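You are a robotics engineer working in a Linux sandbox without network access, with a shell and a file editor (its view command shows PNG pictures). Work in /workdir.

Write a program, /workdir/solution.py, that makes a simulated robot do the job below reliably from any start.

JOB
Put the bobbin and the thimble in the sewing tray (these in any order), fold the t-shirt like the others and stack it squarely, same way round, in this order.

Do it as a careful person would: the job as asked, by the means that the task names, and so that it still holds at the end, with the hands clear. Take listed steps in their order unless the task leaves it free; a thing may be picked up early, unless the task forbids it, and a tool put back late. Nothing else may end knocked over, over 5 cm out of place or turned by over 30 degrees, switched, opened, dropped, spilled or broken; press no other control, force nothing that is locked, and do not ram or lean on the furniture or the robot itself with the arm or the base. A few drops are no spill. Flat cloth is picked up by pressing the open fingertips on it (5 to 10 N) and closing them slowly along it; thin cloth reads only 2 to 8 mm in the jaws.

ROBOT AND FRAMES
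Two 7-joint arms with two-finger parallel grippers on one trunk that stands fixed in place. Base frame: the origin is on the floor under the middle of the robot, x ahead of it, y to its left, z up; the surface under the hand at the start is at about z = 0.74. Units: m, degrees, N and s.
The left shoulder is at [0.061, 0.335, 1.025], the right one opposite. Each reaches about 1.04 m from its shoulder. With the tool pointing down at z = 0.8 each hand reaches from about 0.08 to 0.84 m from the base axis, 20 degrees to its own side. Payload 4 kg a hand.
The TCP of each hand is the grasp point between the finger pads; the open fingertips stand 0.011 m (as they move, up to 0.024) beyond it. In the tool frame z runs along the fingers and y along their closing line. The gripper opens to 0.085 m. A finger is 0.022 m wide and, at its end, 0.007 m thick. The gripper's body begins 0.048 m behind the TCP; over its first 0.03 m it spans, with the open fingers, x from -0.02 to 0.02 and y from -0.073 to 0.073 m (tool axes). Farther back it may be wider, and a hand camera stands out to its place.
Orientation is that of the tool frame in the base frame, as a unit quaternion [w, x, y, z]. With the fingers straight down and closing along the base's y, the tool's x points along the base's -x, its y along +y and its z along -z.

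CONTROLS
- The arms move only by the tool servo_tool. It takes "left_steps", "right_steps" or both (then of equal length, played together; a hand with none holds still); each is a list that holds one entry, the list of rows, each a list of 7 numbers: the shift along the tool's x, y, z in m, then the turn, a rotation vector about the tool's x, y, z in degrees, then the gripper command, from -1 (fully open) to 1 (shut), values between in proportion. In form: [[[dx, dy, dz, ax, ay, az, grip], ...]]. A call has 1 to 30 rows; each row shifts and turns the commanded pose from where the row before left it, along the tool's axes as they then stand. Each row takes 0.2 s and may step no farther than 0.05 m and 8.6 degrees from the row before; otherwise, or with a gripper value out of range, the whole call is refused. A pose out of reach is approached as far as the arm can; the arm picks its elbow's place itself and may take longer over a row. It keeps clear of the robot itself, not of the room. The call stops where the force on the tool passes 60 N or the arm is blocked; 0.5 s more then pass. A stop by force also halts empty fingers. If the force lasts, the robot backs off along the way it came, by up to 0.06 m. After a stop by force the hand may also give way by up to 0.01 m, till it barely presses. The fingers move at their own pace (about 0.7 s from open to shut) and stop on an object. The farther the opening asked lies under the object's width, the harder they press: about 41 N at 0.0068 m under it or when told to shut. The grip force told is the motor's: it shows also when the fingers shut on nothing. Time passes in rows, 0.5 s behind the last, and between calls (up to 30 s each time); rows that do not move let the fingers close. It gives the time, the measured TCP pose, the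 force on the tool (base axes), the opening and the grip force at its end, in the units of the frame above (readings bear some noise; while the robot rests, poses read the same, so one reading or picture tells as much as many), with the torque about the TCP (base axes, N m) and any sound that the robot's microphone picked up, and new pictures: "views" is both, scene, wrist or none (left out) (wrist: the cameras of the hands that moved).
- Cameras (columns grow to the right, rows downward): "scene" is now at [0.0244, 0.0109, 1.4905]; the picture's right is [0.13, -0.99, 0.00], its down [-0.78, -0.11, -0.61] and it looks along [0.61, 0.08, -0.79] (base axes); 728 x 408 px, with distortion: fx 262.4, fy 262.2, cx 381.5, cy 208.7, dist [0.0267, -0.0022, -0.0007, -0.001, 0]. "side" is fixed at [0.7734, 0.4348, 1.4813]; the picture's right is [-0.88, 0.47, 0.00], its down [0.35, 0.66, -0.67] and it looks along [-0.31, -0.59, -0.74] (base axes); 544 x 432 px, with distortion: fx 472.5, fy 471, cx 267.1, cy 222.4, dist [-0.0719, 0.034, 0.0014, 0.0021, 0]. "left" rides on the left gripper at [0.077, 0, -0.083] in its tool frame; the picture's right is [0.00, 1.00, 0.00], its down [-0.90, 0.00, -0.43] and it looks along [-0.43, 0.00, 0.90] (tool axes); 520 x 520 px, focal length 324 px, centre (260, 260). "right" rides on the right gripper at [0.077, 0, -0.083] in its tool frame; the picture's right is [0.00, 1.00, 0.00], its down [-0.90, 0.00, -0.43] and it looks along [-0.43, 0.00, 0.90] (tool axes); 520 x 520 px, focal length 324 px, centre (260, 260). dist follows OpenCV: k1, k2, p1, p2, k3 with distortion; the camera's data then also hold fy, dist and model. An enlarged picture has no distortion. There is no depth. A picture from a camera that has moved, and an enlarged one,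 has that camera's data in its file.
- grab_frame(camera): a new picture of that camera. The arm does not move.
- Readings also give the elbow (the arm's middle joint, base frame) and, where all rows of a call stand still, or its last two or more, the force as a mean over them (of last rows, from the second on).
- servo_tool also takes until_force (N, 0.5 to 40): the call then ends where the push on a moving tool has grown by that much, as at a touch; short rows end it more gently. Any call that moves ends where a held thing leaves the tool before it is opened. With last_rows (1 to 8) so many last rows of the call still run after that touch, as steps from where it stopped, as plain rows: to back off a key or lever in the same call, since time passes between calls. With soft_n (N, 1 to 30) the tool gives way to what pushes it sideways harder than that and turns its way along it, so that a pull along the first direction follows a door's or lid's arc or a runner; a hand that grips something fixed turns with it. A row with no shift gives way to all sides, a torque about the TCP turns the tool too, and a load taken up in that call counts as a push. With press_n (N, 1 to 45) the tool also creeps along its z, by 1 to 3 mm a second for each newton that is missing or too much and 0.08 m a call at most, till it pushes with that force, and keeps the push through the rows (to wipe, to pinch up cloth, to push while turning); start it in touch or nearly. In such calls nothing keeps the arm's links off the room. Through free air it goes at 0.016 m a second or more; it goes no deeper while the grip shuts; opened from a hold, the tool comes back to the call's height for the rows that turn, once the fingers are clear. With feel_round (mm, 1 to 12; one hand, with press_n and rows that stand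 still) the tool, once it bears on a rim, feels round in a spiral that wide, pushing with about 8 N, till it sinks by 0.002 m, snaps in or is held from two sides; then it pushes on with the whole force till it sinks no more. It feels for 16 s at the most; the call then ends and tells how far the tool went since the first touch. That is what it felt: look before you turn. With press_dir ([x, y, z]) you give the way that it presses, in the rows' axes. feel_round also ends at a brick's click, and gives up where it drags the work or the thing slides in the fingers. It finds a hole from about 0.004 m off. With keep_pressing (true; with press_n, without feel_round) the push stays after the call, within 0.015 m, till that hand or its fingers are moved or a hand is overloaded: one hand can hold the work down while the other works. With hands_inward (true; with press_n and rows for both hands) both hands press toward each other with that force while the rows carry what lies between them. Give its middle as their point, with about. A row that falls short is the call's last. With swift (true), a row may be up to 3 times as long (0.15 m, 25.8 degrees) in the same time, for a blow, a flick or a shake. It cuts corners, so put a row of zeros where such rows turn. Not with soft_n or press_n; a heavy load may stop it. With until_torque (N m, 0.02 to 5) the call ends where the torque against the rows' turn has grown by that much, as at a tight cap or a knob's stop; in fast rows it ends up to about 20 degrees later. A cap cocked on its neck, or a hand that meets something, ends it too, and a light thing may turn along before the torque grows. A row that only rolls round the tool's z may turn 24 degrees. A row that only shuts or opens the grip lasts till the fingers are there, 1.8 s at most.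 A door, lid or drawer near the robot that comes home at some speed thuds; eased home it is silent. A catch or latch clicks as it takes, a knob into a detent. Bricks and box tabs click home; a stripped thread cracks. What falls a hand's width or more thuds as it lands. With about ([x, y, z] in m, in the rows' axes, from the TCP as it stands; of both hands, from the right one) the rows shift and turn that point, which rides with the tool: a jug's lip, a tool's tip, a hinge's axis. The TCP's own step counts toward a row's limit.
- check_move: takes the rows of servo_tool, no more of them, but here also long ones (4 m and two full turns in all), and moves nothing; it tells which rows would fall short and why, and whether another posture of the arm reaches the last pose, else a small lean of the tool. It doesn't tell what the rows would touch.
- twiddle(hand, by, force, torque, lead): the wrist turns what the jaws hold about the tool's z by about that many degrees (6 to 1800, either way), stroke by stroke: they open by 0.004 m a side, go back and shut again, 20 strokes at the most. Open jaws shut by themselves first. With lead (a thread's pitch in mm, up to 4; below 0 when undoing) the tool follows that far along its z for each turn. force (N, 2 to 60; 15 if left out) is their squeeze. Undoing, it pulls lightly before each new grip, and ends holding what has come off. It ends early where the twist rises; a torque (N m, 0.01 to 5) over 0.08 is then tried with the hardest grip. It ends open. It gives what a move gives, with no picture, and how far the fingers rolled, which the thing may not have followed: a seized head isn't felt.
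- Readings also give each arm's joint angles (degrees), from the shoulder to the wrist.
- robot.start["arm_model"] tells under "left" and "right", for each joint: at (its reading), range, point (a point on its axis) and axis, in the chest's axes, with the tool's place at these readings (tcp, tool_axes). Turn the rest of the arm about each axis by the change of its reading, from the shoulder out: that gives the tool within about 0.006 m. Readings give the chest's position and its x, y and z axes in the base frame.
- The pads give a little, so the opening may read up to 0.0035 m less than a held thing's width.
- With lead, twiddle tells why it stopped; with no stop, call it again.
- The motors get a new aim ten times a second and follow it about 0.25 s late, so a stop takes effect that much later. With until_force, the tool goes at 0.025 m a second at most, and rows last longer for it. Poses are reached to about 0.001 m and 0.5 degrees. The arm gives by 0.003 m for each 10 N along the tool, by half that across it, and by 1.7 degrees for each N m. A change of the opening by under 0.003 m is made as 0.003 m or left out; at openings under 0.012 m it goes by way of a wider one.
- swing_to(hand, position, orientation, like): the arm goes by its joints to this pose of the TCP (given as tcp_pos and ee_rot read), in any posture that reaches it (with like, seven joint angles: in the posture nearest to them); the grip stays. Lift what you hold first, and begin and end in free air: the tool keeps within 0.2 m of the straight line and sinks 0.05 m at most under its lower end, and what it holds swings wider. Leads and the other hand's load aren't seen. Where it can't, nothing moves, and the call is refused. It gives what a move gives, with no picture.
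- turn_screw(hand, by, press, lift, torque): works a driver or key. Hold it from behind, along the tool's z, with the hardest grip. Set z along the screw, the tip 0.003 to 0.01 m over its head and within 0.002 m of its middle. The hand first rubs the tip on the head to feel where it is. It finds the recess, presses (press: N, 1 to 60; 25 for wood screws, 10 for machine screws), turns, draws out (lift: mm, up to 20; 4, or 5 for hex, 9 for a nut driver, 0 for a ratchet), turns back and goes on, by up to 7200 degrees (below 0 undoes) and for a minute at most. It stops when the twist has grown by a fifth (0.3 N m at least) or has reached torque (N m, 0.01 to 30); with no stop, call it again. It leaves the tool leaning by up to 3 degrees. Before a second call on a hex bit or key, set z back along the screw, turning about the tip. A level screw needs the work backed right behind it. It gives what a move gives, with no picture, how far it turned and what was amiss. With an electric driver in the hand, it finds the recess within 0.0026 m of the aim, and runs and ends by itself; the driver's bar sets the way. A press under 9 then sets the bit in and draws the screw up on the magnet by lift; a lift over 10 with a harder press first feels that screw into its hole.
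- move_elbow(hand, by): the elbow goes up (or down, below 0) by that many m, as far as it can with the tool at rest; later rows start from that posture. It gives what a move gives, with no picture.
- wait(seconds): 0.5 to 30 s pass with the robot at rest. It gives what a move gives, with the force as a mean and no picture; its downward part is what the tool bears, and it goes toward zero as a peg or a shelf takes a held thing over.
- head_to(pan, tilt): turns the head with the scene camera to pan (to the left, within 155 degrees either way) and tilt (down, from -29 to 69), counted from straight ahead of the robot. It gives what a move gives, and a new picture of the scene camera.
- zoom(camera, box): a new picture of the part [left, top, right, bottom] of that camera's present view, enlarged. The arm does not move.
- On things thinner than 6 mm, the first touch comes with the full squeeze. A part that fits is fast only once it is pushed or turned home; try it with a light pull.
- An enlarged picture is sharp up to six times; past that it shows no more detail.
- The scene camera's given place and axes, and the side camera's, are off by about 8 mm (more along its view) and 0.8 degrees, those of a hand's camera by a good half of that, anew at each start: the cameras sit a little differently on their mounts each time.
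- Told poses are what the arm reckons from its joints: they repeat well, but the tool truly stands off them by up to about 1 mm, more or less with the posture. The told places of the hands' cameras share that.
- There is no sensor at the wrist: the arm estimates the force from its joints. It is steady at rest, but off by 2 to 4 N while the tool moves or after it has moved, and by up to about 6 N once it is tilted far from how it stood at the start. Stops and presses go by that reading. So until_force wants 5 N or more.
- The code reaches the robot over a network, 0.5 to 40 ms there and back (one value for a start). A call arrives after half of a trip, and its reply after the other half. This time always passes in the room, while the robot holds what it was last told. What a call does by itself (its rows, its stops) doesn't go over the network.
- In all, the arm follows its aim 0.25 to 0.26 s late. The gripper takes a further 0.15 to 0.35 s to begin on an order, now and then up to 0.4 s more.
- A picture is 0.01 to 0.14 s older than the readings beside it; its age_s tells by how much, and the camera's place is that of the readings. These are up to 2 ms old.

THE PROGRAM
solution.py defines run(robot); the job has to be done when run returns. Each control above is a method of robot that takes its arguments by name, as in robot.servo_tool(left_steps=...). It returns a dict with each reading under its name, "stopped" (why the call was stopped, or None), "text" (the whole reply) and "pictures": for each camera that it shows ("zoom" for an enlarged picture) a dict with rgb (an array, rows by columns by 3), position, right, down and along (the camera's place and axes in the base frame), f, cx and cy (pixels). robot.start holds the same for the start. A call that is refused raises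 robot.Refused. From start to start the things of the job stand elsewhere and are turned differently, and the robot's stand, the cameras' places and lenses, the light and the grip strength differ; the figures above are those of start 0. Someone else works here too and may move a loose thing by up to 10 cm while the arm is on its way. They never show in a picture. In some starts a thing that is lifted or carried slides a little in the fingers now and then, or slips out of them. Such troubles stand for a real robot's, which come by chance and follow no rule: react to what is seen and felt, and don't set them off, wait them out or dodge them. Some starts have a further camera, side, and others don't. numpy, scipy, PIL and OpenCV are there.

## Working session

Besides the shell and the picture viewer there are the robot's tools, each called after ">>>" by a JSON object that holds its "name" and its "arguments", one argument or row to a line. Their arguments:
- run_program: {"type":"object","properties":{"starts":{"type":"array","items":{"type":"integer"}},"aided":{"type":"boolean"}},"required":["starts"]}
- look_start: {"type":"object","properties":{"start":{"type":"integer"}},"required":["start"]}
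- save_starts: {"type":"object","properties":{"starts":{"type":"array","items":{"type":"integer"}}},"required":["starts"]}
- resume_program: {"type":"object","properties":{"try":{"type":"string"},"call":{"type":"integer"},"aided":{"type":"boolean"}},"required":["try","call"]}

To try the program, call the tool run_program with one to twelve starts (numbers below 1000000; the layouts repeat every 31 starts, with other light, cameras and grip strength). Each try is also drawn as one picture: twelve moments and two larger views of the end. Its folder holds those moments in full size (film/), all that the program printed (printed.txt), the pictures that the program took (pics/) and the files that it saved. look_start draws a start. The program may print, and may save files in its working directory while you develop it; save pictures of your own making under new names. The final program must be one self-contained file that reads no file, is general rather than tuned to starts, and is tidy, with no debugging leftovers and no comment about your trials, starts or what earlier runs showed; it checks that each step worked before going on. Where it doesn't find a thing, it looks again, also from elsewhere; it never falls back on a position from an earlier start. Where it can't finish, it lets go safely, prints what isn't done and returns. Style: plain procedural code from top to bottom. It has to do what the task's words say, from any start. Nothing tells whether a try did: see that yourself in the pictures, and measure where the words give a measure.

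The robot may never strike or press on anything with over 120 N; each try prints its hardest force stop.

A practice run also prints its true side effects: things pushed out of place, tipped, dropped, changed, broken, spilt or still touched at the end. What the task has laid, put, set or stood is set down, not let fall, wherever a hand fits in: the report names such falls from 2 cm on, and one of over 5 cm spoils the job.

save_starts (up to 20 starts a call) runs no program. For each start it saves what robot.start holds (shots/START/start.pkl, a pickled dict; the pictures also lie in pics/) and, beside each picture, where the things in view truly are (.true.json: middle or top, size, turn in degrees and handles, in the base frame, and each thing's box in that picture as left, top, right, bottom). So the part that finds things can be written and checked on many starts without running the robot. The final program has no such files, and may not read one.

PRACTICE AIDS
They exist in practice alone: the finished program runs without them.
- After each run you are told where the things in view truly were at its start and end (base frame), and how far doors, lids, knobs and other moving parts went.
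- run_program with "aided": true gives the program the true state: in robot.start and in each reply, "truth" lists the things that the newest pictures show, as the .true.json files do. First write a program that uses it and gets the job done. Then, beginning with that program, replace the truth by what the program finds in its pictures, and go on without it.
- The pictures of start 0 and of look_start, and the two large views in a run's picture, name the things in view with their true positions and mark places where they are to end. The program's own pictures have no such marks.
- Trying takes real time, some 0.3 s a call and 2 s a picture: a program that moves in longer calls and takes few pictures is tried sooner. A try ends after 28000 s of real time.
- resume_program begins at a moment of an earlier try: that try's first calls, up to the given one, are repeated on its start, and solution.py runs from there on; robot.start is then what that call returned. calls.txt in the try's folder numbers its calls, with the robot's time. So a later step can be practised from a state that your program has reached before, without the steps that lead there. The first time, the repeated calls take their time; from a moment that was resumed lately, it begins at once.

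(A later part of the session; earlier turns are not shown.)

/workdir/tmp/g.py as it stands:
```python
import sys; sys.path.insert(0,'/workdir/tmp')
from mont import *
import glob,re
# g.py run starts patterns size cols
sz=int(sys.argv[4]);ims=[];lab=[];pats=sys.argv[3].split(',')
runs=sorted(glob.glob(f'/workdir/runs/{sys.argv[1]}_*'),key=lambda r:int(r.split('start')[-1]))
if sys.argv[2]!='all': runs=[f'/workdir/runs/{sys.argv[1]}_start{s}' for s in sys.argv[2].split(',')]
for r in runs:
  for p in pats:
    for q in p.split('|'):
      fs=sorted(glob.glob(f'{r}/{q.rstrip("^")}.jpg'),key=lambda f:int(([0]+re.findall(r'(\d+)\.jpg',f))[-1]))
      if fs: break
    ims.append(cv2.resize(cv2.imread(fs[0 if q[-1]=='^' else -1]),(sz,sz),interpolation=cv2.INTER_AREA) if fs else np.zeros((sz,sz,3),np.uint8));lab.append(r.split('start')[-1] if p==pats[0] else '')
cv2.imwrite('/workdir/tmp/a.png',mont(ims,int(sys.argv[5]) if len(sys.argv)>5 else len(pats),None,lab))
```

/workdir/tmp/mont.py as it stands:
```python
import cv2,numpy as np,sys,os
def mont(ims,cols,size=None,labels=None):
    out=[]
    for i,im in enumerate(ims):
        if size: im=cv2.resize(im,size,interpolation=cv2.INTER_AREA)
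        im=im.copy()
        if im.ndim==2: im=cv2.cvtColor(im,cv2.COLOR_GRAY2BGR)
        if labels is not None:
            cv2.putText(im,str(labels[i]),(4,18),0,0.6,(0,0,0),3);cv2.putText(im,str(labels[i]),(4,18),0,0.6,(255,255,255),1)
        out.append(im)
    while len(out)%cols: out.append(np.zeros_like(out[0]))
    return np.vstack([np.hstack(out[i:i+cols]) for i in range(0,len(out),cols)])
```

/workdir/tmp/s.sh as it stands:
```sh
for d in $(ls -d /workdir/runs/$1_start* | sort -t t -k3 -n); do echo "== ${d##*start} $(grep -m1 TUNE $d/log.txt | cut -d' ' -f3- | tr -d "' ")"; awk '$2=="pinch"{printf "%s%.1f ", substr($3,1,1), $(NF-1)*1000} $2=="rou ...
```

>>> {"name": "run_program", "arguments": {
  "starts": [745,747,748,750,751,753,754,762,764,766,772,774]
}}

```text
start 745: the program ran to its end; ended at 542 s after 191 calls; force stops 0; side effects: none; picture: runs/073_start745/film.png
truly, at the start (base frame, m): bobbin middle [0.41, -0.064, 0.759], turned 29.0 degrees; tee tray top [0.532, 0.14, 0.744], turned 0.0 degrees; thimble middle [0.453, -0.006, 0.751], turned -49.0 degrees; baby t-shirt middle [0.579, -0.047, 0.763], its own corners (two of the hem, then the upper outer ends) [[0.636, -0.095, 0.775], [0.484, -0.1, 0.742], [0.563, 0.048, 0.741], [0.655, -0.077, 0.767]], the middle of its top edge [0.647, -0.092, 0.742], 25% lying open; reel divider middle [0.493, 0.29, 0.771], turned 0.0 degrees; end cheek middle [0.455, 0.275, 0.771], turned 0.0 degrees; reel divider middle [0.531, 0.29, 0.771], turned 0.0 degrees; end cheek middle [0.569, 0.275, 0.771], turned 0.0 degrees; reel divider middle [0.417, 0.29, 0.771], turned 0.0 degrees; upright holder middle [0.512, 0.29, 0.747], turned 0.0 degrees; reel divider middle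 [0.607, 0.29, 0.771], turned 0.0 degrees; sewing tray middle [0.532, 0.14, 0.754], turned 0.0 degrees; folded baby t-shirt middle [0.507, -0.346, 0.77], turned -66.0 degrees; folded baby t-shirt middle [0.513, -0.334, 0.75], turned -69.0 degrees; rod knob middle [0.418, 0.475, 0.759], turned -180.0 degrees; guide bar middle [0.386, 0.475, 0.764], turned -180.0 degrees
truly, at the end (base frame, m): bobbin middle [0.504, 0.139, 0.763], turned 89.0 degrees; tee tray top [0.532, 0.14, 0.744], turned 0.0 degrees; thimble middle [0.558, 0.139, 0.755], turned -5.0 degrees; baby t-shirt middle [0.512, -0.343, 0.792], its own corners (two of the hem, then the upper outer ends) [[0.56, -0.268, 0.785], [0.609, -0.392, 0.786], [0.516, -0.327, 0.796], [0.539, -0.348, 0.785]], the middle of its top edge [0.592, -0.304, 0.774], 30% lying open; guide bar middle [0.386, 0.475, 0.764], turned -180.0 degrees; rod knob middle [0.418, 0.475, 0.759], turned -180.0 degrees; reel rod middle [0.45, 0.478, 0.764], turned -180.0 degrees; folded baby t-shirt middle [0.507, -0.346, 0.77], turned -66.0 degrees; rod holder middle [0.417, 0.475, 0.752], turned -90.0 degrees; folded baby t-shirt middle [0.513, -0.334, 0.75], turned -69.0 degrees; reel divider middle [0.417, 0.29, 0.771], turned 0.0 degrees; end cheek middle [0.455, 0.275, 0.771], turned 0.0 degrees; reel divider middle [0.493, 0.29, 0.771], turned 0.0 degrees; reel divider middle [0.531, 0.29, 0.771], turned 0.0 degrees; dispenser board middle [0.581, 0.475, 0.75], turned -90.0 degrees; upright holder middle [0.512, 0.29, 0.747], turned 0.0 degrees

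start 747: the program ran to its end; ended at 488 s after 193 calls; force stops 0; side effects: none; picture: runs/073_start747/film.png
truly, at the start (base frame, m): bobbin middle [0.308, 0.007, 0.759], turned -77.0 degrees; tee tray top [0.432, 0.14, 0.744], turned 0.0 degrees; thimble middle [0.286, -0.13, 0.751], turned 156.0 degrees; baby t-shirt middle [0.488, -0.17, 0.763], its own corners (two of the hem, then the upper outer ends) [[0.542, -0.22, 0.775], [0.39, -0.217, 0.742], [0.477, -0.073, 0.741], [0.562, -0.204, 0.767]], the middle of its top edge [0.553, -0.218, 0.742], 25% lying open; sewing tray middle [0.432, 0.14, 0.754], turned 0.0 degrees; reel divider middle [0.507, 0.29, 0.771], turned 0.0 degrees; end cheek middle [0.469, 0.275, 0.771], turned 0.0 degrees; reel divider middle [0.431, 0.29, 0.771], turned 0.0 degrees; reel divider middle [0.393, 0.29, 0.771], turned 0.0 degrees; folded baby t-shirt middle [0.492, -0.349, 0.77], turned -93.0 degrees; upright holder middle [0.412, 0.29, 0.747], turned 0.0 degrees; end cheek middle [0.355, 0.275, 0.771], turned 0.0 degrees; folded baby t-shirt middle [0.5, -0.349, 0.75], turned -96.0 degrees; reel divider middle [0.317, 0.29, 0.771], turned 0.0 degrees; dispenser leaflet middle [0.711, 0.475, 0.873], turned -90.0 degrees; dispenser board middle [0.481, 0.475, 0.75], turned -90.0 degrees
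truly, at the end (base frame, m): bobbin middle [0.405, 0.139, 0.763], turned -32.0 degrees; tee tray top [0.432, 0.14, 0.744], turned 0.0 degrees; thimble middle [0.459, 0.139, 0.755], turned -144.0 degrees; baby t-shirt middle [0.478, -0.348, 0.794], its own corners (two of the hem, then the upper outer ends) [[0.571, -0.31, 0.791], [0.54, -0.394, 0.783], [0.465, -0.339, 0.797], [0.465, -0.367, 0.79]], the middle of its top edge [0.566, -0.363, 0.782], 27% lying open; reel rod middle [0.349, 0.478, 0.764], turned -180.0 degrees; folded baby t-shirt middle [0.492, -0.349, 0.77], turned -93.0 degrees; rod knob middle [0.317, 0.475, 0.759], turned -180.0 degrees; guide bar middle [0.285, 0.475, 0.764], turned -180.0 degrees; rod holder middle [0.317, 0.475, 0.752], turned -90.0 degrees; folded baby t-shirt middle [0.5, -0.349, 0.75], turned -96.0 degrees; dispenser board middle [0.481, 0.475, 0.75], turned -90.0 degrees; reel divider middle [0.393, 0.29, 0.771], turned 0.0 degrees; reel divider middle [0.431, 0.29, 0.771], turned 0.0 degrees; end cheek middle [0.355, 0.275, 0.771], turned 0.0 degrees; reel divider middle [0.317, 0.29, 0.771], turned 0.0 degrees; end cheek middle [0.469, 0.275, 0.771], turned 0.0 degrees

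start 748: the program ran to its end; ended at 529 s after 207 calls; force stops 0; side effects: none; picture: runs/073_start748/film.png
truly, at the start (base frame, m): bobbin middle [0.612, -0.089, 0.759], turned -114.0 degrees; tee tray top [0.632, 0.09, 0.744], turned 0.0 degrees; thimble middle [0.523, 0.012, 0.751], turned -98.0 degrees; baby t-shirt middle [0.703, -0.172, 0.763], its own corners (two of the hem, then the upper outer ends) [[0.744, -0.234, 0.775], [0.597, -0.196, 0.742], [0.714, -0.076, 0.741], [0.767, -0.222, 0.767]], the middle of its top edge [0.755, -0.234, 0.742], 25% lying open; folded baby t-shirt middle [0.609, -0.388, 0.77], turned -112.0 degrees; folded baby t-shirt middle [0.617, -0.392, 0.75], turned -114.0 degrees; reel divider middle [0.517, 0.24, 0.771], turned 0.0 degrees; end cheek middle [0.555, 0.225, 0.771], turned 0.0 degrees; reel divider middle [0.593, 0.24, 0.771], turned 0.0 degrees; sewing tray middle [0.632, 0.09, 0.754], turned 0.0 degrees; reel divider middle [0.631, 0.24, 0.771], turned 0.0 degrees; upright holder middle [0.612, 0.24, 0.747], turned 0.0 degrees; end cheek middle [0.669, 0.225, 0.771], turned 0.0 degrees; reel divider middle [0.707, 0.24, 0.771], turned 0.0 degrees
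truly, at the end (base frame, m): bobbin middle [0.608, 0.09, 0.763], turned -141.0 degrees; tee tray top [0.632, 0.09, 0.744], turned 0.0 degrees; thimble middle [0.66, 0.09, 0.755], turned -69.0 degrees; baby t-shirt middle [0.603, -0.389, 0.793], its own corners (two of the hem, then the upper outer ends) [[0.689, -0.368, 0.783], [0.654, -0.462, 0.788], [0.591, -0.369, 0.795], [0.611, -0.404, 0.801]], the middle of its top edge [0.666, -0.434, 0.782], 30% lying open; guide bar middle [0.486, 0.425, 0.764], turned -180.0 degrees; rod knob middle [0.517, 0.425, 0.759], turned -180.0 degrees; reel rod middle [0.55, 0.428, 0.764], turned -180.0 degrees; rod holder middle [0.517, 0.425, 0.752], turned -90.0 degrees; folded baby t-shirt middle [0.609, -0.388, 0.77], turned -112.0 degrees; reel divider middle [0.517, 0.24, 0.771], turned 0.0 degrees; folded baby t-shirt middle [0.617, -0.392, 0.75], turned -114.0 degrees; end cheek middle [0.555, 0.225, 0.771], turned 0.0 degrees; reel divider middle [0.593, 0.24, 0.771], turned 0.0 degrees; dispenser board middle [0.681, 0.425, 0.75], turned -90.0 degrees; reel divider middle [0.631, 0.24, 0.771], turned 0.0 degrees; upright holder middle [0.612, 0.24, 0.747], turned 0.0 degrees

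start 750: the program ran to its end; ended at 418 s after 171 calls; force stops 0; side effects: none; picture: runs/073_start750/film.png
truly, at the start (base frame, m): bobbin middle [0.608, -0.175, 0.759], turned -174.0 degrees; tee tray top [0.632, 0.04, 0.744], turned 0.0 degrees; thimble middle [0.417, -0.244, 0.751], turned 21.0 degrees; baby t-shirt middle [0.715, -0.252, 0.763], its own corners (two of the hem, then the upper outer ends) [[0.765, -0.307, 0.775], [0.614, -0.292, 0.742], [0.711, -0.155, 0.741], [0.786, -0.291, 0.767]], the middle of its top edge [0.776, -0.305, 0.742], 25% lying open; end cheek middle [0.555, 0.175, 0.771], turned 0.0 degrees; reel divider middle [0.517, 0.19, 0.771], turned 0.0 degrees; reel divider middle [0.593, 0.19, 0.771], turned 0.0 degrees; reel divider middle [0.631, 0.19, 0.771], turned 0.0 degrees; sewing tray middle [0.632, 0.04, 0.754], turned 0.0 degrees; upright holder middle [0.612, 0.19, 0.747], turned 0.0 degrees; end cheek middle [0.669, 0.175, 0.771], turned 0.0 degrees; reel divider middle [0.707, 0.19, 0.771], turned 0.0 degrees; guide bar middle [0.486, 0.375, 0.764], turned -180.0 degrees; rod knob middle [0.517, 0.375, 0.759], turned -180.0 degrees; rod holder middle [0.517, 0.375, 0.752], turned -90.0 degrees; reel rod middle [0.55, 0.378, 0.764], turned -180.0 degrees
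truly, at the end (base frame, m): bobbin middle [0.607, 0.039, 0.763], turned 170.0 degrees; tee tray top [0.632, 0.04, 0.744], turned 0.0 degrees; thimble middle [0.656, 0.039, 0.755], turned 97.0 degrees; baby t-shirt middle [0.786, -0.452, 0.793], its own corners (two of the hem, then the upper outer ends) [[0.835, -0.421, 0.784], [0.865, -0.512, 0.782], [0.79, -0.425, 0.801], [0.809, -0.462, 0.788]], the middle of its top edge [0.873, -0.433, 0.773], 30% lying open; guide bar middle [0.486, 0.375, 0.764], turned -180.0 degrees; rod knob middle [0.517, 0.375, 0.759], turned -180.0 degrees; reel rod middle [0.55, 0.378, 0.764], turned -180.0 degrees; rod holder middle [0.517, 0.375, 0.752], turned -90.0 degrees; reel divider middle [0.517, 0.19, 0.771], turned 0.0 degrees; end cheek middle [0.555, 0.175, 0.771], turned 0.0 degrees; dispenser board middle [0.681, 0.375, 0.75], turned -90.0 degrees; reel divider middle [0.593, 0.19, 0.771], turned 0.0 degrees

start 751: the program ran to its end; ended at 489 s after 197 calls; force stops 0; side effects: none; picture: runs/073_start751/film.png
truly, at the start (base frame, m): bobbin middle [0.435, -0.226, 0.759], turned 47.0 degrees; tee tray top [0.582, 0.09, 0.744], turned 0.0 degrees; thimble middle [0.41, -0.076, 0.751], turned -172.0 degrees; baby t-shirt middle [0.593, -0.136, 0.763], its own corners (two of the hem, then the upper outer ends) [[0.627, -0.202, 0.775], [0.485, -0.148, 0.742], [0.614, -0.041, 0.741], [0.652, -0.193, 0.767]], the middle of its top edge [0.638, -0.203, 0.742], 25% lying open; folded baby t-shirt middle [0.556, -0.402, 0.77], turned -75.0 degrees; reel divider middle [0.467, 0.24, 0.771], turned 0.0 degrees; end cheek middle [0.505, 0.225, 0.771], turned 0.0 degrees; folded baby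 t-shirt middle [0.564, -0.391, 0.75], turned -77.0 degrees; sewing tray middle [0.582, 0.09, 0.754], turned 0.0 degrees; reel divider middle [0.543, 0.24, 0.771], turned 0.0 degrees; reel divider middle [0.581, 0.24, 0.771], turned 0.0 degrees; upright holder middle [0.562, 0.24, 0.747], turned 0.0 degrees; end cheek middle [0.619, 0.225, 0.771], turned 0.0 degrees; reel divider middle [0.657, 0.24, 0.771], turned 0.0 degrees
truly, at the end (base frame, m): bobbin middle [0.557, 0.09, 0.763], turned 32.0 degrees; tee tray top [0.582, 0.09, 0.744], turned 0.0 degrees; thimble middle [0.61, 0.09, 0.755], turned -128.0 degrees; baby t-shirt middle [0.543, -0.405, 0.792], its own corners (two of the hem, then the upper outer ends) [[0.622, -0.312, 0.782], [0.652, -0.459, 0.789], [0.526, -0.39, 0.795], [0.55, -0.417, 0.785]], the middle of its top edge [0.623, -0.38, 0.794], 31% lying open; guide bar middle [0.436, 0.425, 0.764], turned -180.0 degrees; rod knob middle [0.468, 0.425, 0.759], turned -180.0 degrees; reel rod middle [0.5, 0.428, 0.764], turned -180.0 degrees; rod holder middle [0.467, 0.425, 0.752], turned -90.0 degrees; folded baby t-shirt middle [0.556, -0.402, 0.77], turned -74.0 degrees; folded baby t-shirt middle [0.564, -0.391, 0.75], turned -77.0 degrees; reel divider middle [0.467, 0.24, 0.771], turned 0.0 degrees; end cheek middle [0.505, 0.225, 0.771], turned 0.0 degrees; reel divider middle [0.543, 0.24, 0.771], turned 0.0 degrees; dispenser board middle [0.631, 0.425, 0.75], turned -90.0 degrees; reel divider middle [0.581, 0.24, 0.771], turned 0.0 degrees; upright holder middle [0.562, 0.24, 0.747], turned 0.0 degrees

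start 753: the program ran to its end; ended at 487 s after 207 calls; force stops 0; side effects: none; picture: runs/073_start753/film.png
truly, at the start (base frame, m): bobbin middle [0.456, 0.015, 0.759], turned -32.0 degrees; tee tray top [0.582, 0.14, 0.744], turned 0.0 degrees; thimble middle [0.543, -0.222, 0.751], turned -56.0 degrees; baby t-shirt middle [0.693, -0.075, 0.763], its own corners (two of the hem, then the upper outer ends) [[0.737, -0.134, 0.775], [0.589, -0.105, 0.742], [0.699, 0.022, 0.741], [0.76, -0.122, 0.767]], the middle of its top edge [0.749, -0.134, 0.742], 25% lying open; sewing tray middle [0.582, 0.14, 0.754], turned 0.0 degrees; end cheek middle [0.505, 0.275, 0.771], turned 0.0 degrees; reel divider middle [0.543, 0.29, 0.771], turned 0.0 degrees; reel divider middle [0.581, 0.29, 0.771], turned 0.0 degrees; reel divider middle [0.467, 0.29, 0.771], turned 0.0 degrees; end cheek middle [0.619, 0.275, 0.771], turned 0.0 degrees; upright holder middle [0.562, 0.29, 0.747], turned 0.0 degrees; reel divider middle [0.657, 0.29, 0.771], turned 0.0 degrees; rod knob middle [0.468, 0.475, 0.759], turned -180.0 degrees; folded baby t-shirt middle [0.617, -0.397, 0.77], turned -88.0 degrees; guide bar middle [0.436, 0.475, 0.764], turned -180.0 degrees; rod holder middle [0.467, 0.475, 0.752], turned -90.0 degrees
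truly, at the end (base frame, m): bobbin middle [0.557, 0.139, 0.763], turned -2.0 degrees; tee tray top [0.582, 0.14, 0.744], turned 0.0 degrees; thimble middle [0.608, 0.139, 0.755], turned -71.0 degrees; baby t-shirt middle [0.608, -0.398, 0.793], its own corners (two of the hem, then the upper outer ends) [[0.698, -0.341, 0.786], [0.694, -0.443, 0.784], [0.597, -0.382, 0.793], [0.604, -0.427, 0.792]], the middle of its top edge [0.692, -0.408, 0.782], 28% lying open; guide bar middle [0.436, 0.475, 0.764], turned -180.0 degrees; rod knob middle [0.468, 0.475, 0.759], turned -180.0 degrees; reel rod middle [0.5, 0.478, 0.764], turned -180.0 degrees; rod holder middle [0.467, 0.475, 0.752], turned -90.0 degrees; reel divider middle [0.467, 0.29, 0.771], turned 0.0 degrees; end cheek middle [0.505, 0.275, 0.771], turned 0.0 degrees; folded baby t-shirt middle [0.617, -0.397, 0.77], turned -88.0 degrees; reel divider middle [0.543, 0.29, 0.771], turned 0.0 degrees; folded baby t-shirt middle [0.625, -0.393, 0.75], turned -91.0 degrees; reel divider middle [0.581, 0.29, 0.771], turned 0.0 degrees; upright holder middle [0.562, 0.29, 0.747], turned 0.0 degrees; dispenser board middle [0.631, 0.475, 0.75], turned -90.0 degrees

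start 754: the program ran to its end; ended at 500 s after 210 calls; force stops 0; side effects: none; picture: runs/073_start754/film.png
truly, at the start (base frame, m): bobbin middle [0.403, -0.148, 0.759], turned 141.0 degrees; tee tray top [0.528, -0.16, 0.744], turned 96.0 degrees; thimble middle [0.466, -0.418, 0.751], turned 80.0 degrees; baby t-shirt middle [0.596, -0.386, 0.763], its own corners (two of the hem, then the upper outer ends) [[0.665, -0.413, 0.775], [0.522, -0.465, 0.742], [0.551, -0.299, 0.741], [0.678, -0.391, 0.767]], the middle of its top edge [0.674, -0.407, 0.742], 25% lying open; folded baby t-shirt middle [0.65, -0.601, 0.77], turned -56.0 degrees; reel divider middle [0.467, 0.04, 0.771], turned 0.0 degrees; folded baby t-shirt middle [0.653, -0.594, 0.75], turned -59.0 degrees; end cheek middle [0.505, 0.025, 0.771], turned 0.0 degrees; reel divider middle [0.543, 0.04, 0.771], turned 0.0 degrees; reel divider middle [0.581, 0.04, 0.771], turned 0.0 degrees; upright holder middle [0.562, 0.04, 0.747], turned 0.0 degrees; sewing tray middle [0.528, -0.16, 0.754], turned 96.0 degrees; guide bar middle [0.436, 0.225, 0.764], turned -180.0 degrees; end cheek middle [0.619, 0.025, 0.771], turned 0.0 degrees; rod knob middle [0.468, 0.225, 0.759], turned -180.0 degrees; rod holder middle [0.467, 0.225, 0.752], turned -90.0 degrees
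truly, at the end (base frame, m): bobbin middle [0.526, -0.132, 0.763], turned -167.0 degrees; tee tray top [0.528, -0.16, 0.744], turned 96.0 degrees; thimble middle [0.531, -0.187, 0.755], turned 11.0 degrees; baby t-shirt middle [0.653, -0.603, 0.791], its own corners (two of the hem, then the upper outer ends) [[0.69, -0.531, 0.782], [0.758, -0.655, 0.773], [0.638, -0.587, 0.796], [0.687, -0.621, 0.785]], the middle of its top edge [0.728, -0.573, 0.782], 32% lying open; reel rod middle [0.5, 0.228, 0.764], turned -180.0 degrees; guide bar middle [0.436, 0.225, 0.764], turned -180.0 degrees; rod knob middle [0.468, 0.225, 0.759], turned -180.0 degrees; rod holder middle [0.467, 0.225, 0.752], turned -90.0 degrees; folded baby t-shirt middle [0.651, -0.608, 0.77], turned -55.0 degrees; folded baby t-shirt middle [0.654, -0.599, 0.75], turned -58.0 degrees; sewing tray middle [0.528, -0.16, 0.754], turned 96.0 degrees; dispenser board middle [0.631, 0.225, 0.75], turned -90.0 degrees

start 762: the program ran to its end; ended at 527 s after 203 calls; force stops 0; side effects: none; picture: runs/073_start762/film.png
truly, at the start (base frame, m): bobbin middle [0.451, -0.216, 0.759], turned -38.0 degrees; tee tray top [0.46, 0.06, 0.744], turned -146.0 degrees; thimble middle [0.482, -0.108, 0.751], turned 141.0 degrees; baby t-shirt middle [0.607, -0.162, 0.763], its own corners (two of the hem, then the upper outer ends) [[0.668, -0.203, 0.775], [0.518, -0.225, 0.742], [0.58, -0.069, 0.741], [0.685, -0.184, 0.767]], the middle of its top edge [0.679, -0.199, 0.742], 25% lying open; folded baby t-shirt middle [0.544, -0.389, 0.77], turned -100.0 degrees; folded baby t-shirt middle [0.553, -0.394, 0.75], turned -103.0 degrees; sewing tray middle [0.46, 0.06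, 0.754], turned -146.0 degrees; end cheek middle [0.569, 0.225, 0.771], turned 0.0 degrees; reel divider middle [0.531, 0.24, 0.771], turned 0.0 degrees; reel divider middle [0.493, 0.24, 0.771], turned 0.0 degrees; reel divider middle [0.607, 0.24, 0.771], turned 0.0 degrees; end cheek middle [0.455, 0.225, 0.771], turned 0.0 degrees; upright holder middle [0.512, 0.24, 0.747], turned 0.0 degrees; reel divider middle [0.417, 0.24, 0.771], turned 0.0 degrees
truly, at the end (base frame, m): bobbin middle [0.438, 0.044, 0.763], turned -34.0 degrees; tee tray top [0.46, 0.06, 0.744], turned -146.0 degrees; thimble middle [0.483, 0.073, 0.755], turned 145.0 degrees; baby t-shirt middle [0.531, -0.383, 0.793], its own corners (two of the hem, then the upper outer ends) [[0.623, -0.385, 0.79], [0.579, -0.437, 0.788], [0.524, -0.371, 0.798], [0.536, -0.412, 0.793]], the middle of its top edge [0.617, -0.412, 0.784], 27% lying open; guide bar middle [0.386, 0.425, 0.764], turned -180.0 degrees; rod knob middle [0.417, 0.425, 0.759], turned -180.0 degrees; reel rod middle [0.45, 0.428, 0.764], turned -180.0 degrees; rod holder middle [0.417, 0.425, 0.752], turned -90.0 degrees; folded baby t-shirt middle [0.544, -0.389, 0.77], turned -100.0 degrees; reel divider middle [0.417, 0.24, 0.771], turned 0.0 degrees; folded baby t-shirt middle [0.553, -0.394, 0.75], turned -103.0 degrees; end cheek middle [0.455, 0.225, 0.771], turned 0.0 degrees; dispenser board middle [0.581, 0.425, 0.75], turned -90.0 degrees; reel divider middle [0.493, 0.24, 0.771], turned 0.0 degrees; reel divider middle [0.531, 0.24, 0.771], turned 0.0 degrees; upright holder middle [0.512, 0.24, 0.747], turned 0.0 degrees

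start 764: the program ran to its end; ended at 543 s after 195 calls; force stops 0; side effects: none; picture: runs/073_start764/film.png
truly, at the start (base frame, m): bobbin middle [0.319, -0.24, 0.759], turned 73.0 degrees; tee tray top [0.482, 0.09, 0.744], turned 0.0 degrees; thimble middle [0.449, -0.156, 0.751], turned -93.0 degrees; baby t-shirt middle [0.54, -0.131, 0.763], its own corners (two of the hem, then the upper outer ends) [[0.599, -0.176, 0.775], [0.448, -0.188, 0.742], [0.52, -0.036, 0.741], [0.617, -0.158, 0.767]], the middle of its top edge [0.61, -0.172, 0.742], 25% lying open; folded baby t-shirt middle [0.452, -0.389, 0.77], turned -75.0 degrees; folded baby t-shirt middle [0.459, -0.378, 0.75], turned -78.0 degrees; sewing tray middle [0.482, 0.09, 0.754], turned 0.0 degrees; end cheek middle [0.519, 0.225, 0.771], turned 0.0 degrees; reel divider middle [0.557, 0.24, 0.771], turned 0.0 degrees; reel divider middle [0.481, 0.24, 0.771], turned 0.0 degrees; reel divider middle [0.443, 0.24, 0.771], turned 0.0 degrees; end cheek middle [0.405, 0.225, 0.771], turned 0.0 degrees; upright holder middle [0.462, 0.24, 0.747], turned 0.0 degrees; reel divider middle [0.367, 0.24, 0.771], turned 0.0 degrees
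truly, at the end (base frame, m): bobbin middle [0.456, 0.089, 0.763], turned 73.0 degrees; tee tray top [0.482, 0.09, 0.744], turned 0.0 degrees; thimble middle [0.51, 0.089, 0.755], turned -82.0 degrees; baby t-shirt middle [0.449, -0.393, 0.793], its own corners (two of the hem, then the upper outer ends) [[0.507, -0.336, 0.782], [0.526, -0.418, 0.785], [0.435, -0.386, 0.794], [0.445, -0.415, 0.789]], the middle of its top edge [0.535, -0.391, 0.787], 29% lying open; reel rod middle [0.4, 0.428, 0.764], turned -180.0 degrees; guide bar middle [0.336, 0.425, 0.764], turned -180.0 degrees; rod knob middle [0.368, 0.425, 0.759], turned -180.0 degrees; folded baby t-shirt middle [0.452, -0.389, 0.77], turned -75.0 degrees; rod holder middle [0.367, 0.425, 0.752], turned -90.0 degrees; folded baby t-shirt middle [0.459, -0.378, 0.75], turned -78.0 degrees; dispenser board middle [0.531, 0.425, 0.75], turned -90.0 degrees; reel divider middle [0.367, 0.24, 0.771], turned 0.0 degrees; reel divider middle [0.443, 0.24, 0.771], turned 0.0 degrees; end cheek middle [0.405, 0.225, 0.771], turned 0.0 degrees; reel divider middle [0.481, 0.24, 0.771], turned 0.0 degrees; upright holder middle [0.462, 0.24, 0.747], turned 0.0 degrees

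start 766: the program ran to its end; ended at 512 s after 207 calls; force stops 0; side effects: none; picture: runs/073_start766/film.png
truly, at the start (base frame, m): bobbin middle [0.503, -0.214, 0.759], turned -82.0 degrees; tee tray top [0.632, 0.04, 0.744], turned 0.0 degrees; thimble middle [0.487, -0.042, 0.751], turned 37.0 degrees; baby t-shirt middle [0.743, -0.249, 0.763], its own corners (two of the hem, then the upper outer ends) [[0.774, -0.316, 0.775], [0.634, -0.257, 0.742], [0.768, -0.155, 0.741], [0.799, -0.308, 0.767]], the middle of its top edge [0.785, -0.318, 0.742], 25% lying open; folded baby t-shirt middle [0.56, -0.446, 0.77], turned -62.0 degrees; folded baby t-shirt middle [0.565, -0.436, 0.75], turned -64.0 degrees; reel divider middle [0.517, 0.19, 0.771], turned 0.0 degrees; end cheek middle [0.555, 0.175, 0.771], turned 0.0 degrees; reel divider middle [0.593, 0.19, 0.771], turned 0.0 degrees; reel divider middle [0.631, 0.19, 0.771], turned 0.0 degrees; upright holder middle [0.612, 0.19, 0.747], turned 0.0 degrees; sewing tray middle [0.632, 0.04, 0.754], turned 0.0 degrees; end cheek middle [0.669, 0.175, 0.771], turned 0.0 degrees; reel divider middle [0.707, 0.19, 0.771], turned 0.0 degrees; guide bar middle [0.486, 0.375, 0.764], turned -180.0 degrees; rod knob middle [0.518, 0.375, 0.759], turned -180.0 degrees
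truly, at the end (base frame, m): bobbin middle [0.607, 0.043, 0.763], turned -94.0 degrees; tee tray top [0.632, 0.04, 0.744], turned 0.0 degrees; thimble middle [0.661, 0.042, 0.755], turned 82.0 degrees; baby t-shirt middle [0.547, -0.459, 0.793], its own corners (two of the hem, then the upper outer ends) [[0.592, -0.349, 0.785], [0.647, -0.467, 0.786], [0.524, -0.444, 0.793], [0.569, -0.462, 0.794]], the middle of its top edge [0.626, -0.425, 0.783], 30% lying open; guide bar middle [0.486, 0.375, 0.764], turned -180.0 degrees; rod knob middle [0.518, 0.375, 0.759], turned -180.0 degrees; folded baby t-shirt middle [0.56, -0.446, 0.77], turned -62.0 degrees; reel rod middle [0.55, 0.378, 0.764], turned -180.0 degrees; rod holder middle [0.517, 0.375, 0.752], turned -90.0 degrees; folded baby t-shirt middle [0.565, -0.436, 0.75], turned -64.0 degrees; reel divider middle [0.517, 0.19, 0.771], turned 0.0 degrees; end cheek middle [0.555, 0.175, 0.771], turned 0.0 degrees; dispenser board middle [0.681, 0.375, 0.75], turned -90.0 degrees; reel divider middle [0.593, 0.19, 0.771], turned 0.0 degrees

start 772: the program ran to its end; ended at 522 s after 202 calls; force stops 0; side effects: none; picture: runs/073_start772/film.png
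truly, at the start (base frame, m): bobbin middle [0.439, -0.127, 0.759], turned -131.0 degrees; tee tray top [0.482, -0.01, 0.744], turned 0.0 degrees; thimble middle [0.322, -0.237, 0.751], turned -17.0 degrees; baby t-shirt middle [0.578, -0.232, 0.763], its own corners (two of the hem, then the upper outer ends) [[0.611, -0.298, 0.775], [0.47, -0.243, 0.742], [0.601, -0.138, 0.741], [0.635, -0.29, 0.767]], the middle of its top edge [0.622, -0.3, 0.742], 25% lying open; folded baby t-shirt middle [0.589, -0.487, 0.77], turned -111.0 degrees; end cheek middle [0.405, 0.125, 0.771], turned 0.0 degrees; reel divider middle [0.367, 0.14, 0.771], turned 0.0 degrees; folded baby t-shirt middle [0.597, -0.492, 0.75], turned -113.0 degrees; reel divider middle [0.443, 0.14, 0.771], turned 0.0 degrees; sewing tray middle [0.482, -0.01, 0.754], turned 0.0 degrees; reel divider middle [0.481, 0.14, 0.771], turned 0.0 degrees; upright holder middle [0.462, 0.14, 0.747], turned 0.0 degrees; end cheek middle [0.519, 0.125, 0.771], turned 0.0 degrees; reel divider middle [0.557, 0.14, 0.771], turned 0.0 degrees; guide bar middle [0.336, 0.325, 0.764], turned -180.0 degrees; rod knob middle [0.368, 0.325, 0.759], turned -180.0 degrees
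truly, at the end (base frame, m): bobbin middle [0.455, -0.009, 0.763], turned -161.0 degrees; tee tray top [0.482, -0.01, 0.744], turned 0.0 degrees; thimble middle [0.506, -0.011, 0.755], turned -32.0 degrees; baby t-shirt middle [0.58, -0.478, 0.793], its own corners (two of the hem, then the upper outer ends) [[0.664, -0.483, 0.787], [0.635, -0.536, 0.788], [0.579, -0.454, 0.798], [0.569, -0.512, 0.789]], the middle of its top edge [0.668, -0.52, 0.782], 29% lying open; reel rod middle [0.4, 0.328, 0.764], turned -180.0 degrees; guide bar middle [0.336, 0.325, 0.764], turned -180.0 degrees; rod knob middle [0.368, 0.325, 0.759], turned -180.0 degrees; rod holder middle [0.367, 0.325, 0.752], turned -90.0 degrees; folded baby t-shirt middle [0.589, -0.487, 0.77], turned -111.0 degrees; dispenser board middle [0.531, 0.325, 0.75], turned -90.0 degrees; folded baby t-shirt middle [0.597, -0.492, 0.75], turned -113.0 degrees; reel divider middle [0.367, 0.14, 0.771], turned 0.0 degrees; reel divider middle [0.443, 0.14, 0.771], turned 0.0 degrees; end cheek middle [0.405, 0.125, 0.771], turned 0.0 degrees; reel divider middle [0.481, 0.14, 0.771], turned 0.0 degrees; upright holder middle [0.462, 0.14, 0.747], turned 0.0 degrees

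start 774: the program ran to its end; ended at 440 s after 181 calls; force stops 0; side effects: none; picture: runs/073_start774/film.png
truly, at the start (base frame, m): bobbin middle [0.572, -0.074, 0.759], turned -116.0 degrees; tee tray top [0.515, 0.064, 0.744], turned -86.0 degrees; thimble middle [0.431, 0.122, 0.751], turned 62.0 degrees; baby t-shirt middle [0.634, -0.157, 0.763], its own corners (two of the hem, then the upper outer ends) [[0.689, -0.207, 0.775], [0.538, -0.207, 0.742], [0.621, -0.061, 0.741], [0.709, -0.19, 0.767]], the middle of its top edge [0.7, -0.204, 0.742], 25% lying open; sewing tray middle [0.515, 0.064, 0.754], turned -86.0 degrees; reel divider middle [0.517, 0.29, 0.771], turned 0.0 degrees; end cheek middle [0.555, 0.275, 0.771], turned 0.0 degrees; reel divider middle [0.593, 0.29, 0.771], turned 0.0 degrees; reel divider middle [0.631, 0.29, 0.771], turned 0.0 degrees; upright holder middle [0.612, 0.29, 0.747], turned 0.0 degrees; end cheek middle [0.669, 0.275, 0.771], turned 0.0 degrees; reel divider middle [0.707, 0.29, 0.771], turned 0.0 degrees; guide bar middle [0.485, 0.475, 0.764], turned -180.0 degrees; rod knob middle [0.517, 0.475, 0.759], turned -180.0 degrees
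truly, at the end (base frame, m): bobbin middle [0.518, 0.038, 0.763], turned 172.0 degrees; tee tray top [0.515, 0.064, 0.744], turned -86.0 degrees; thimble middle [0.516, 0.092, 0.755], turned 5.0 degrees; baby t-shirt middle [0.691, -0.355, 0.794], its own corners (two of the hem, then the upper outer ends) [[0.752, -0.298, 0.782], [0.77, -0.383, 0.784], [0.682, -0.349, 0.8], [0.705, -0.393, 0.79]], the middle of its top edge [0.78, -0.34, 0.782], 28% lying open; guide bar middle [0.485, 0.475, 0.764], turned -180.0 degrees; rod knob middle [0.517, 0.475, 0.759], turned -180.0 degrees; rod holder middle [0.517, 0.475, 0.752], turned -90.0 degrees; reel rod middle [0.549, 0.478, 0.764], turned -180.0 degrees; reel divider middle [0.517, 0.29, 0.771], turned 0.0 degrees; end cheek middle [0.555, 0.275, 0.771], turned 0.0 degrees; reel divider middle [0.593, 0.29, 0.771], turned 0.0 degrees; reel divider middle [0.631, 0.29, 0.771], turned 0.0 degrees; upright holder middle [0.612, 0.29, 0.747], turned 0.0 degrees; folded baby t-shirt middle [0.702, -0.35, 0.77], turned -79.0 degrees; dispenser board middle [0.681, 0.475, 0.75], turned -90.0 degrees; folded baby t-shirt middle [0.71, -0.338, 0.75], turned -81.0 degrees
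```

```bash
cd /workdir && sh tmp/s.sh 073 | cut -c1-200 | sed 's/<[0-9]* STOP stopped in row[^>]*>/<s>/g' | awk 'NR%3!=0 || 1' | sed -E 's/^-.*\|(-.*\|)$/\1/' ; python3 tmp/g.py 073 all 'bundle_*,end' 250 6
```

```text
== 745 {}
[lay 4] l1.9 r2.2 [side 12] l2.2 r3.3 [first 48] [slide 3] [hem 15] l2.2 r3.7 [first 97] [slide 1] [stack 7] sc4.1 
-064 -066 -068 -07 -07 -07 -067] [ 065 07 074 076 08 095 093|
== 747 {}
[lay 8] l2.5 r2.5 [side 14] l2.5 r2.5 [first 66] [slide 0] [hem 11] l2.9 r4.0 [stack 7] sc5.1 <s> 
-061 -065 -068 -067 -067 -066 -065] [ 077 076 08 08 081 089 092|
== 748 {}
[lay 8] l2.1 r2.3 [side 14] l2.1 r2.3 [first 38] [slide 2] [hem 9] l4.4 r4.4 [first 454] [slide 0] [stack 4] sc4.8 
-069 -07 -073 -076 -076 -076 -065] [ 074 081 086 085 083 085 082|
== 750 {}
[lay 8] l2.1 r2.5 [side 18] l2.1 r2.5 [hem 6] l2.1 r4.0 [stack 7] sc4.0 
-064 -068 -072 -074 -074 -074 -071] [ 08 086 085 086 086 09 093|
== 751 {}
[lay 7] l2.3 r2.3 [side 14] l2.9 r2.3 [first 44] [slide 0] [hem 19] l3.6 r4.3 [stack 5] sc5.6 
-06 -068 -071 -076 -08 -082 -081] [ 075 078 083 085 083 086 085|
== 753 {}
[lay 9] l2.6 r2.6 [side 13] l2.6 r3.2 [hem 7] l3.2 r3.2 [first 36] [slide 0] [stack 4] sc5.1 
-048 -053 -058 -06 -063 -065 -064] [ 075 08 089 089 084 089 088|
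== 754 {}
[lay 12] l4.4 r2.4 [side 5] l2.4 r2.7 [first 1156] [slide 10] <s> [hem 10] l2.7 r2.4 [first 256] [sli
-067 -073 -075 -078 -078 -08 -074] [ 073 079 081 08 081 088 095|
== 762 {}
[lay 16] l2.0 r2.3 [side 20] l2.7 r3.9 [first 70] [slide 0] [hem 16] l2.3 r3.9 [stack 6] sc5.1 <s> 
-059 -065 -071 -074 -075 -077 -078] [ 078 072 068 07 064 07 076|
== 764 {}
[lay 4] l1.9 r1.9 [side 1425] [side 3] l1.9 r2.4 [first 48] [slide 3] [hem 12] l3.2 r2.9 [first 317] [slide 0] [stack 4] sc5.3 
-045 -052 -058 -062 -064 -064 -064] [ 078 083 087 086 087 091 094|
== 766 {}
[lay 11] l2.4 r2.4 [side 15] l2.4 r2.9 [first 20] [slide 3] [hem 20] l4.1 r4.1 [first 1186] [slide 0] [stack 3] sc6.5 
-064 -069 -072 -074 -077 -076 -072] [ 084 09 088 085 082 082 079|
== 772 {}
[lay 5] l2.0 r2.3 [side 12] l2.3 r3.2 [first 15] [slide 1] [hem 7] l4.0 r3.2 [first 26] [slide 0] [stack 4] sc5.6 <490 STOP stopped in row 2 (right hand): the held thing left the tool; the commanded p
-062 -066 -071 -073 -074 -074 -069] [ 06 058 07 076 079 087 093|
== 774 {}
[lay 34] l2.3 r2.3 [side 17] l2.3 r2.3 [first 24] [hem 24] l3.9 r3.7 [stack 6] sc5.3 
-07 -067 -067 -063 -06 -06 -061] [ 08 084 084 08 078 088 092|
```

View /workdir/tmp/a.png

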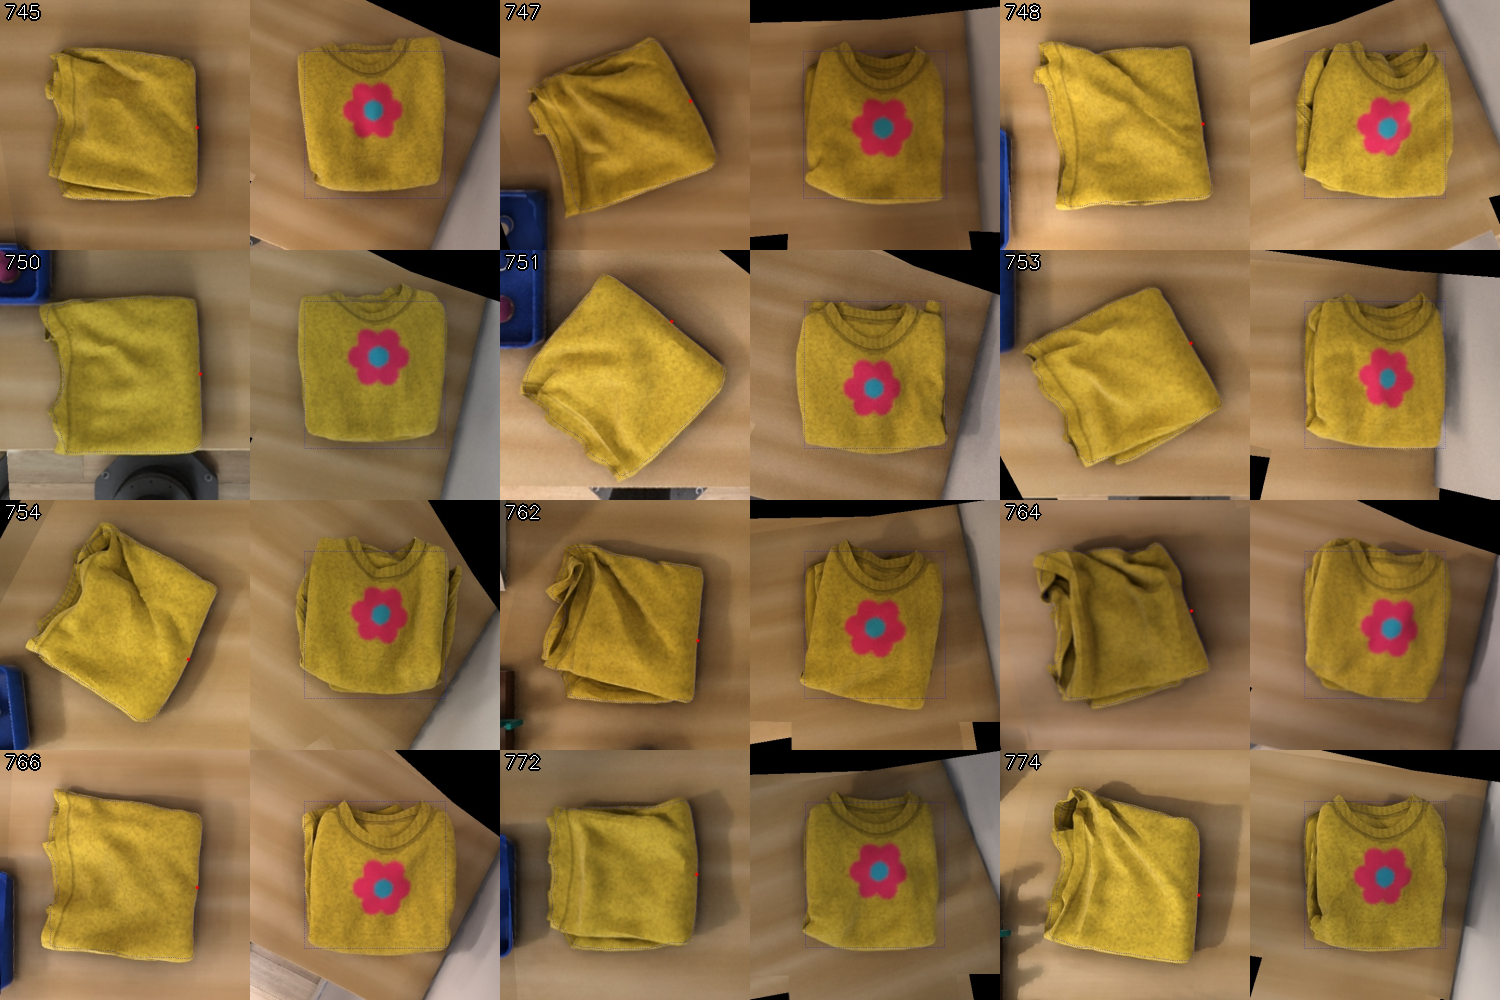

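```bash
cd /workdir && cp -r src src_073; for s in 747 762 772; do grep -E "STOP| pat |route stack|scooped|carry|END|check" runs/073_start$s/log.txt | tail -7 | cut -c1-150; done; cut -c1-300 runs/061_start727/log.txt | head -32; python3 - <<'E'
import cv2
a=cv2.imread('/workdir/runs/061_start727/map.jpg');cv2.imwrite('/workdir/tmp/a.png',a)
E
```

```text
424 scooped 0.0051 [   0.591   -0.04     0.763 -160.601  -18.27    51.878]
429 carry None (0.0047)
434 carry None (0.0047)
438 pat 0 {'right': 0}
456 STOP stopped in row 2 (right hand): the held thing left the tool; the commanded pose is now the measured one [-18.   5.   3. 102.  -0.  73.   1.] 
478 END None real 1375
485 check ([ 0.001 -0.003] -1 [0.173 0.154] [0.165 0.161])
461 scooped 0.0051 [   0.666    0.027    0.763 -188.779    8.394   54.36 ]
467 carry None (0.0043)
472 carry None (0.0043)
476 pat 0 {'right': 0}
493 STOP stopped in row 2 (right hand): the held thing left the tool; the commanded pose is now the measured one [-24.   6.  -4. 101.   0.  74.  -0.] 
516 END None real 1469
524 check ([-0.001 -0.002] -8 [0.176 0.15 ] [0.164 0.158])
460 scooped 0.0056 [   0.508   -0.236    0.762 -177.428   -2.469   54.945]
465 carry None (0.0052)
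469 carry None (0.0052)
474 pat 0 {'right': 0}
490 STOP stopped in row 2 (right hand): the held thing left the tool; the commanded pose is now the measured one [-17.   5.   4. 101.  -0.  74.   1.] 
512 END None real 1351
519 check ([-0.003  0.001] 1 [0.176 0.153] [0.163 0.156])
0 TUNE {}
57 pile [0.784 0.281] 53 [0.166 0.162 0.166 0.162] [3.545 1.649 2.026 1.949] [-0.013 -0.009]
68 pile [0.784 0.28 ] 52 [0.164 0.158 0.164 0.158] [7.343 1.618 2.072 1.906] [-0.014 -0.008]
68 mount ([-0.5 -2.4  5.6  0.3  0.2  0.7] [ 0.1 -1.3 -5.2 -0.1 -0.1  0.3]) table (45.27 0.5055) (1.143 0.4973) tray ([0.475 0.375] 136.6 [0.126 0.098]) pile ([0.784 0.28 ] 52 [0.164 0.158]) rest ([  0.202   0.639   1.02  245.274   0.      0.   ] [   0.367   -0.185    1.02  -154.726    0.       0.   
68 part bobbin 0.527 [0.548 0.228]
68 part thimble 0.7775 [0.516 0.536]
83 part bobbin 0.5166 [0.549 0.232]
83 hover bobbin left [0.554 0.233] [0.553 0.23 ]
87 grip bobbin 0.0301 True
92 set [  0.493   0.356   0.753 136.567  -0.042  -0.106] stopped in row 8 (left hand): the force on the tool changed by as much as was asked; the commanded pose now lies on the row's line, as far along as the tool got
99 part bobbin 0.6628 [0.493 0.355]
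99 tray [-0.001 -0.   ]
104 part thimble 0.6544 [0.514 0.535]
104 hover thimble left [0.515 0.534] [0.515 0.536]
108 grip thimble 0.0185 True
114 set [  0.455   0.393   0.749 136.418  -0.064  -0.468] stopped in row 8 (left hand): the force on the tool changed by as much as was asked; the commanded pose now lies on the row's line, as far along as the tool got
121 part thimble 0.7636 [0.455 0.393]
121 tray [-0.001 -0.   ]
121 lies (9.82 [0.388 0.444] 90.27 -0.005 -0.0003418 0.08984)
133 heap (82.64 65.02 56.5 44.97 36.31 35.76) top None
133    relief [16. 42. 62. 68.]
133 route lay 1051 {'left': 0, 'right': 0} real 236 None
133 worst (l.clutter -1.6@13)
133     left (37,2,16) (35,7,5) (36,3,4) (36,2,4) (61,2,-1) (90,3,3) (90,17,11) (91,14,8) (91,3,2) (91,-1,2) (91,-3,3) (102,-11,3) (117,-2,-0) (127,-66,6) (135,-48,1) (135,-45,0) (135,-43,2)
133     right (-113,16,24) (-114,17,23) (-111,17,27) (-110,12,31) (-99,16,22) (-87,30,32) (-96,36,67) (-94,38,60) (-91,12,31) (-91,6,21) (-90,4,17) (-90,-2,20) (-90,-11,25) (-91,-21,33) (-93,-26,38) (-95,-25,41) (-102,-27,43)
133 route lay 1113 {'left': 0, 'right': 0} real 254 None
133 worst (l.clutter -3.4@12 r.reach -1.3@7)
133     left (212,0,-0) (212,-0,-0) (212,0,-0) (212,0,-0) (243,1,-0) (274,3,1) (272,12,16) (273,9,13) (275,-1,-1) (275,1,-1) (275,7,-0) (288,12,8) (299,-38,-9) (312,-50,3) (320,-46,-3) (320,-45,-4) (320,-41,-2)
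133     right (-115,13,27) (-116,15,25) (-112,16,27) (-110,12,31) (-98,17,22) (-87,32,31) (-108,37,69) (-109,43,55) (-85,7,34) (-86,6,20) (-85,3,15) (-85,-2,18) (-85,-9,23) (-86,-20,31) (-89,-25,37) (-90,-24,39) (-93,-21,38)
133 route lay 1248 {'left': 0, 'right': 0} real 273 None
133 worst (l.clutter -4.3@12 r.J6 -0.6@8 r.reach -2.7@6 r.side -0.4@5)
133     left (212,-0,1) (212,0,0) (212,0,-0) (212,0,-1) (248,1,-1) (283,1,2) (281,8,16) (283,7,11) (285,-1,-2) (285,-0,-1) (285,5,-0) (298,10,2) (308,-32,10) (321,-63,-5) (330,-46,-11) (330,-43,-12) (330,-39,-8)
```

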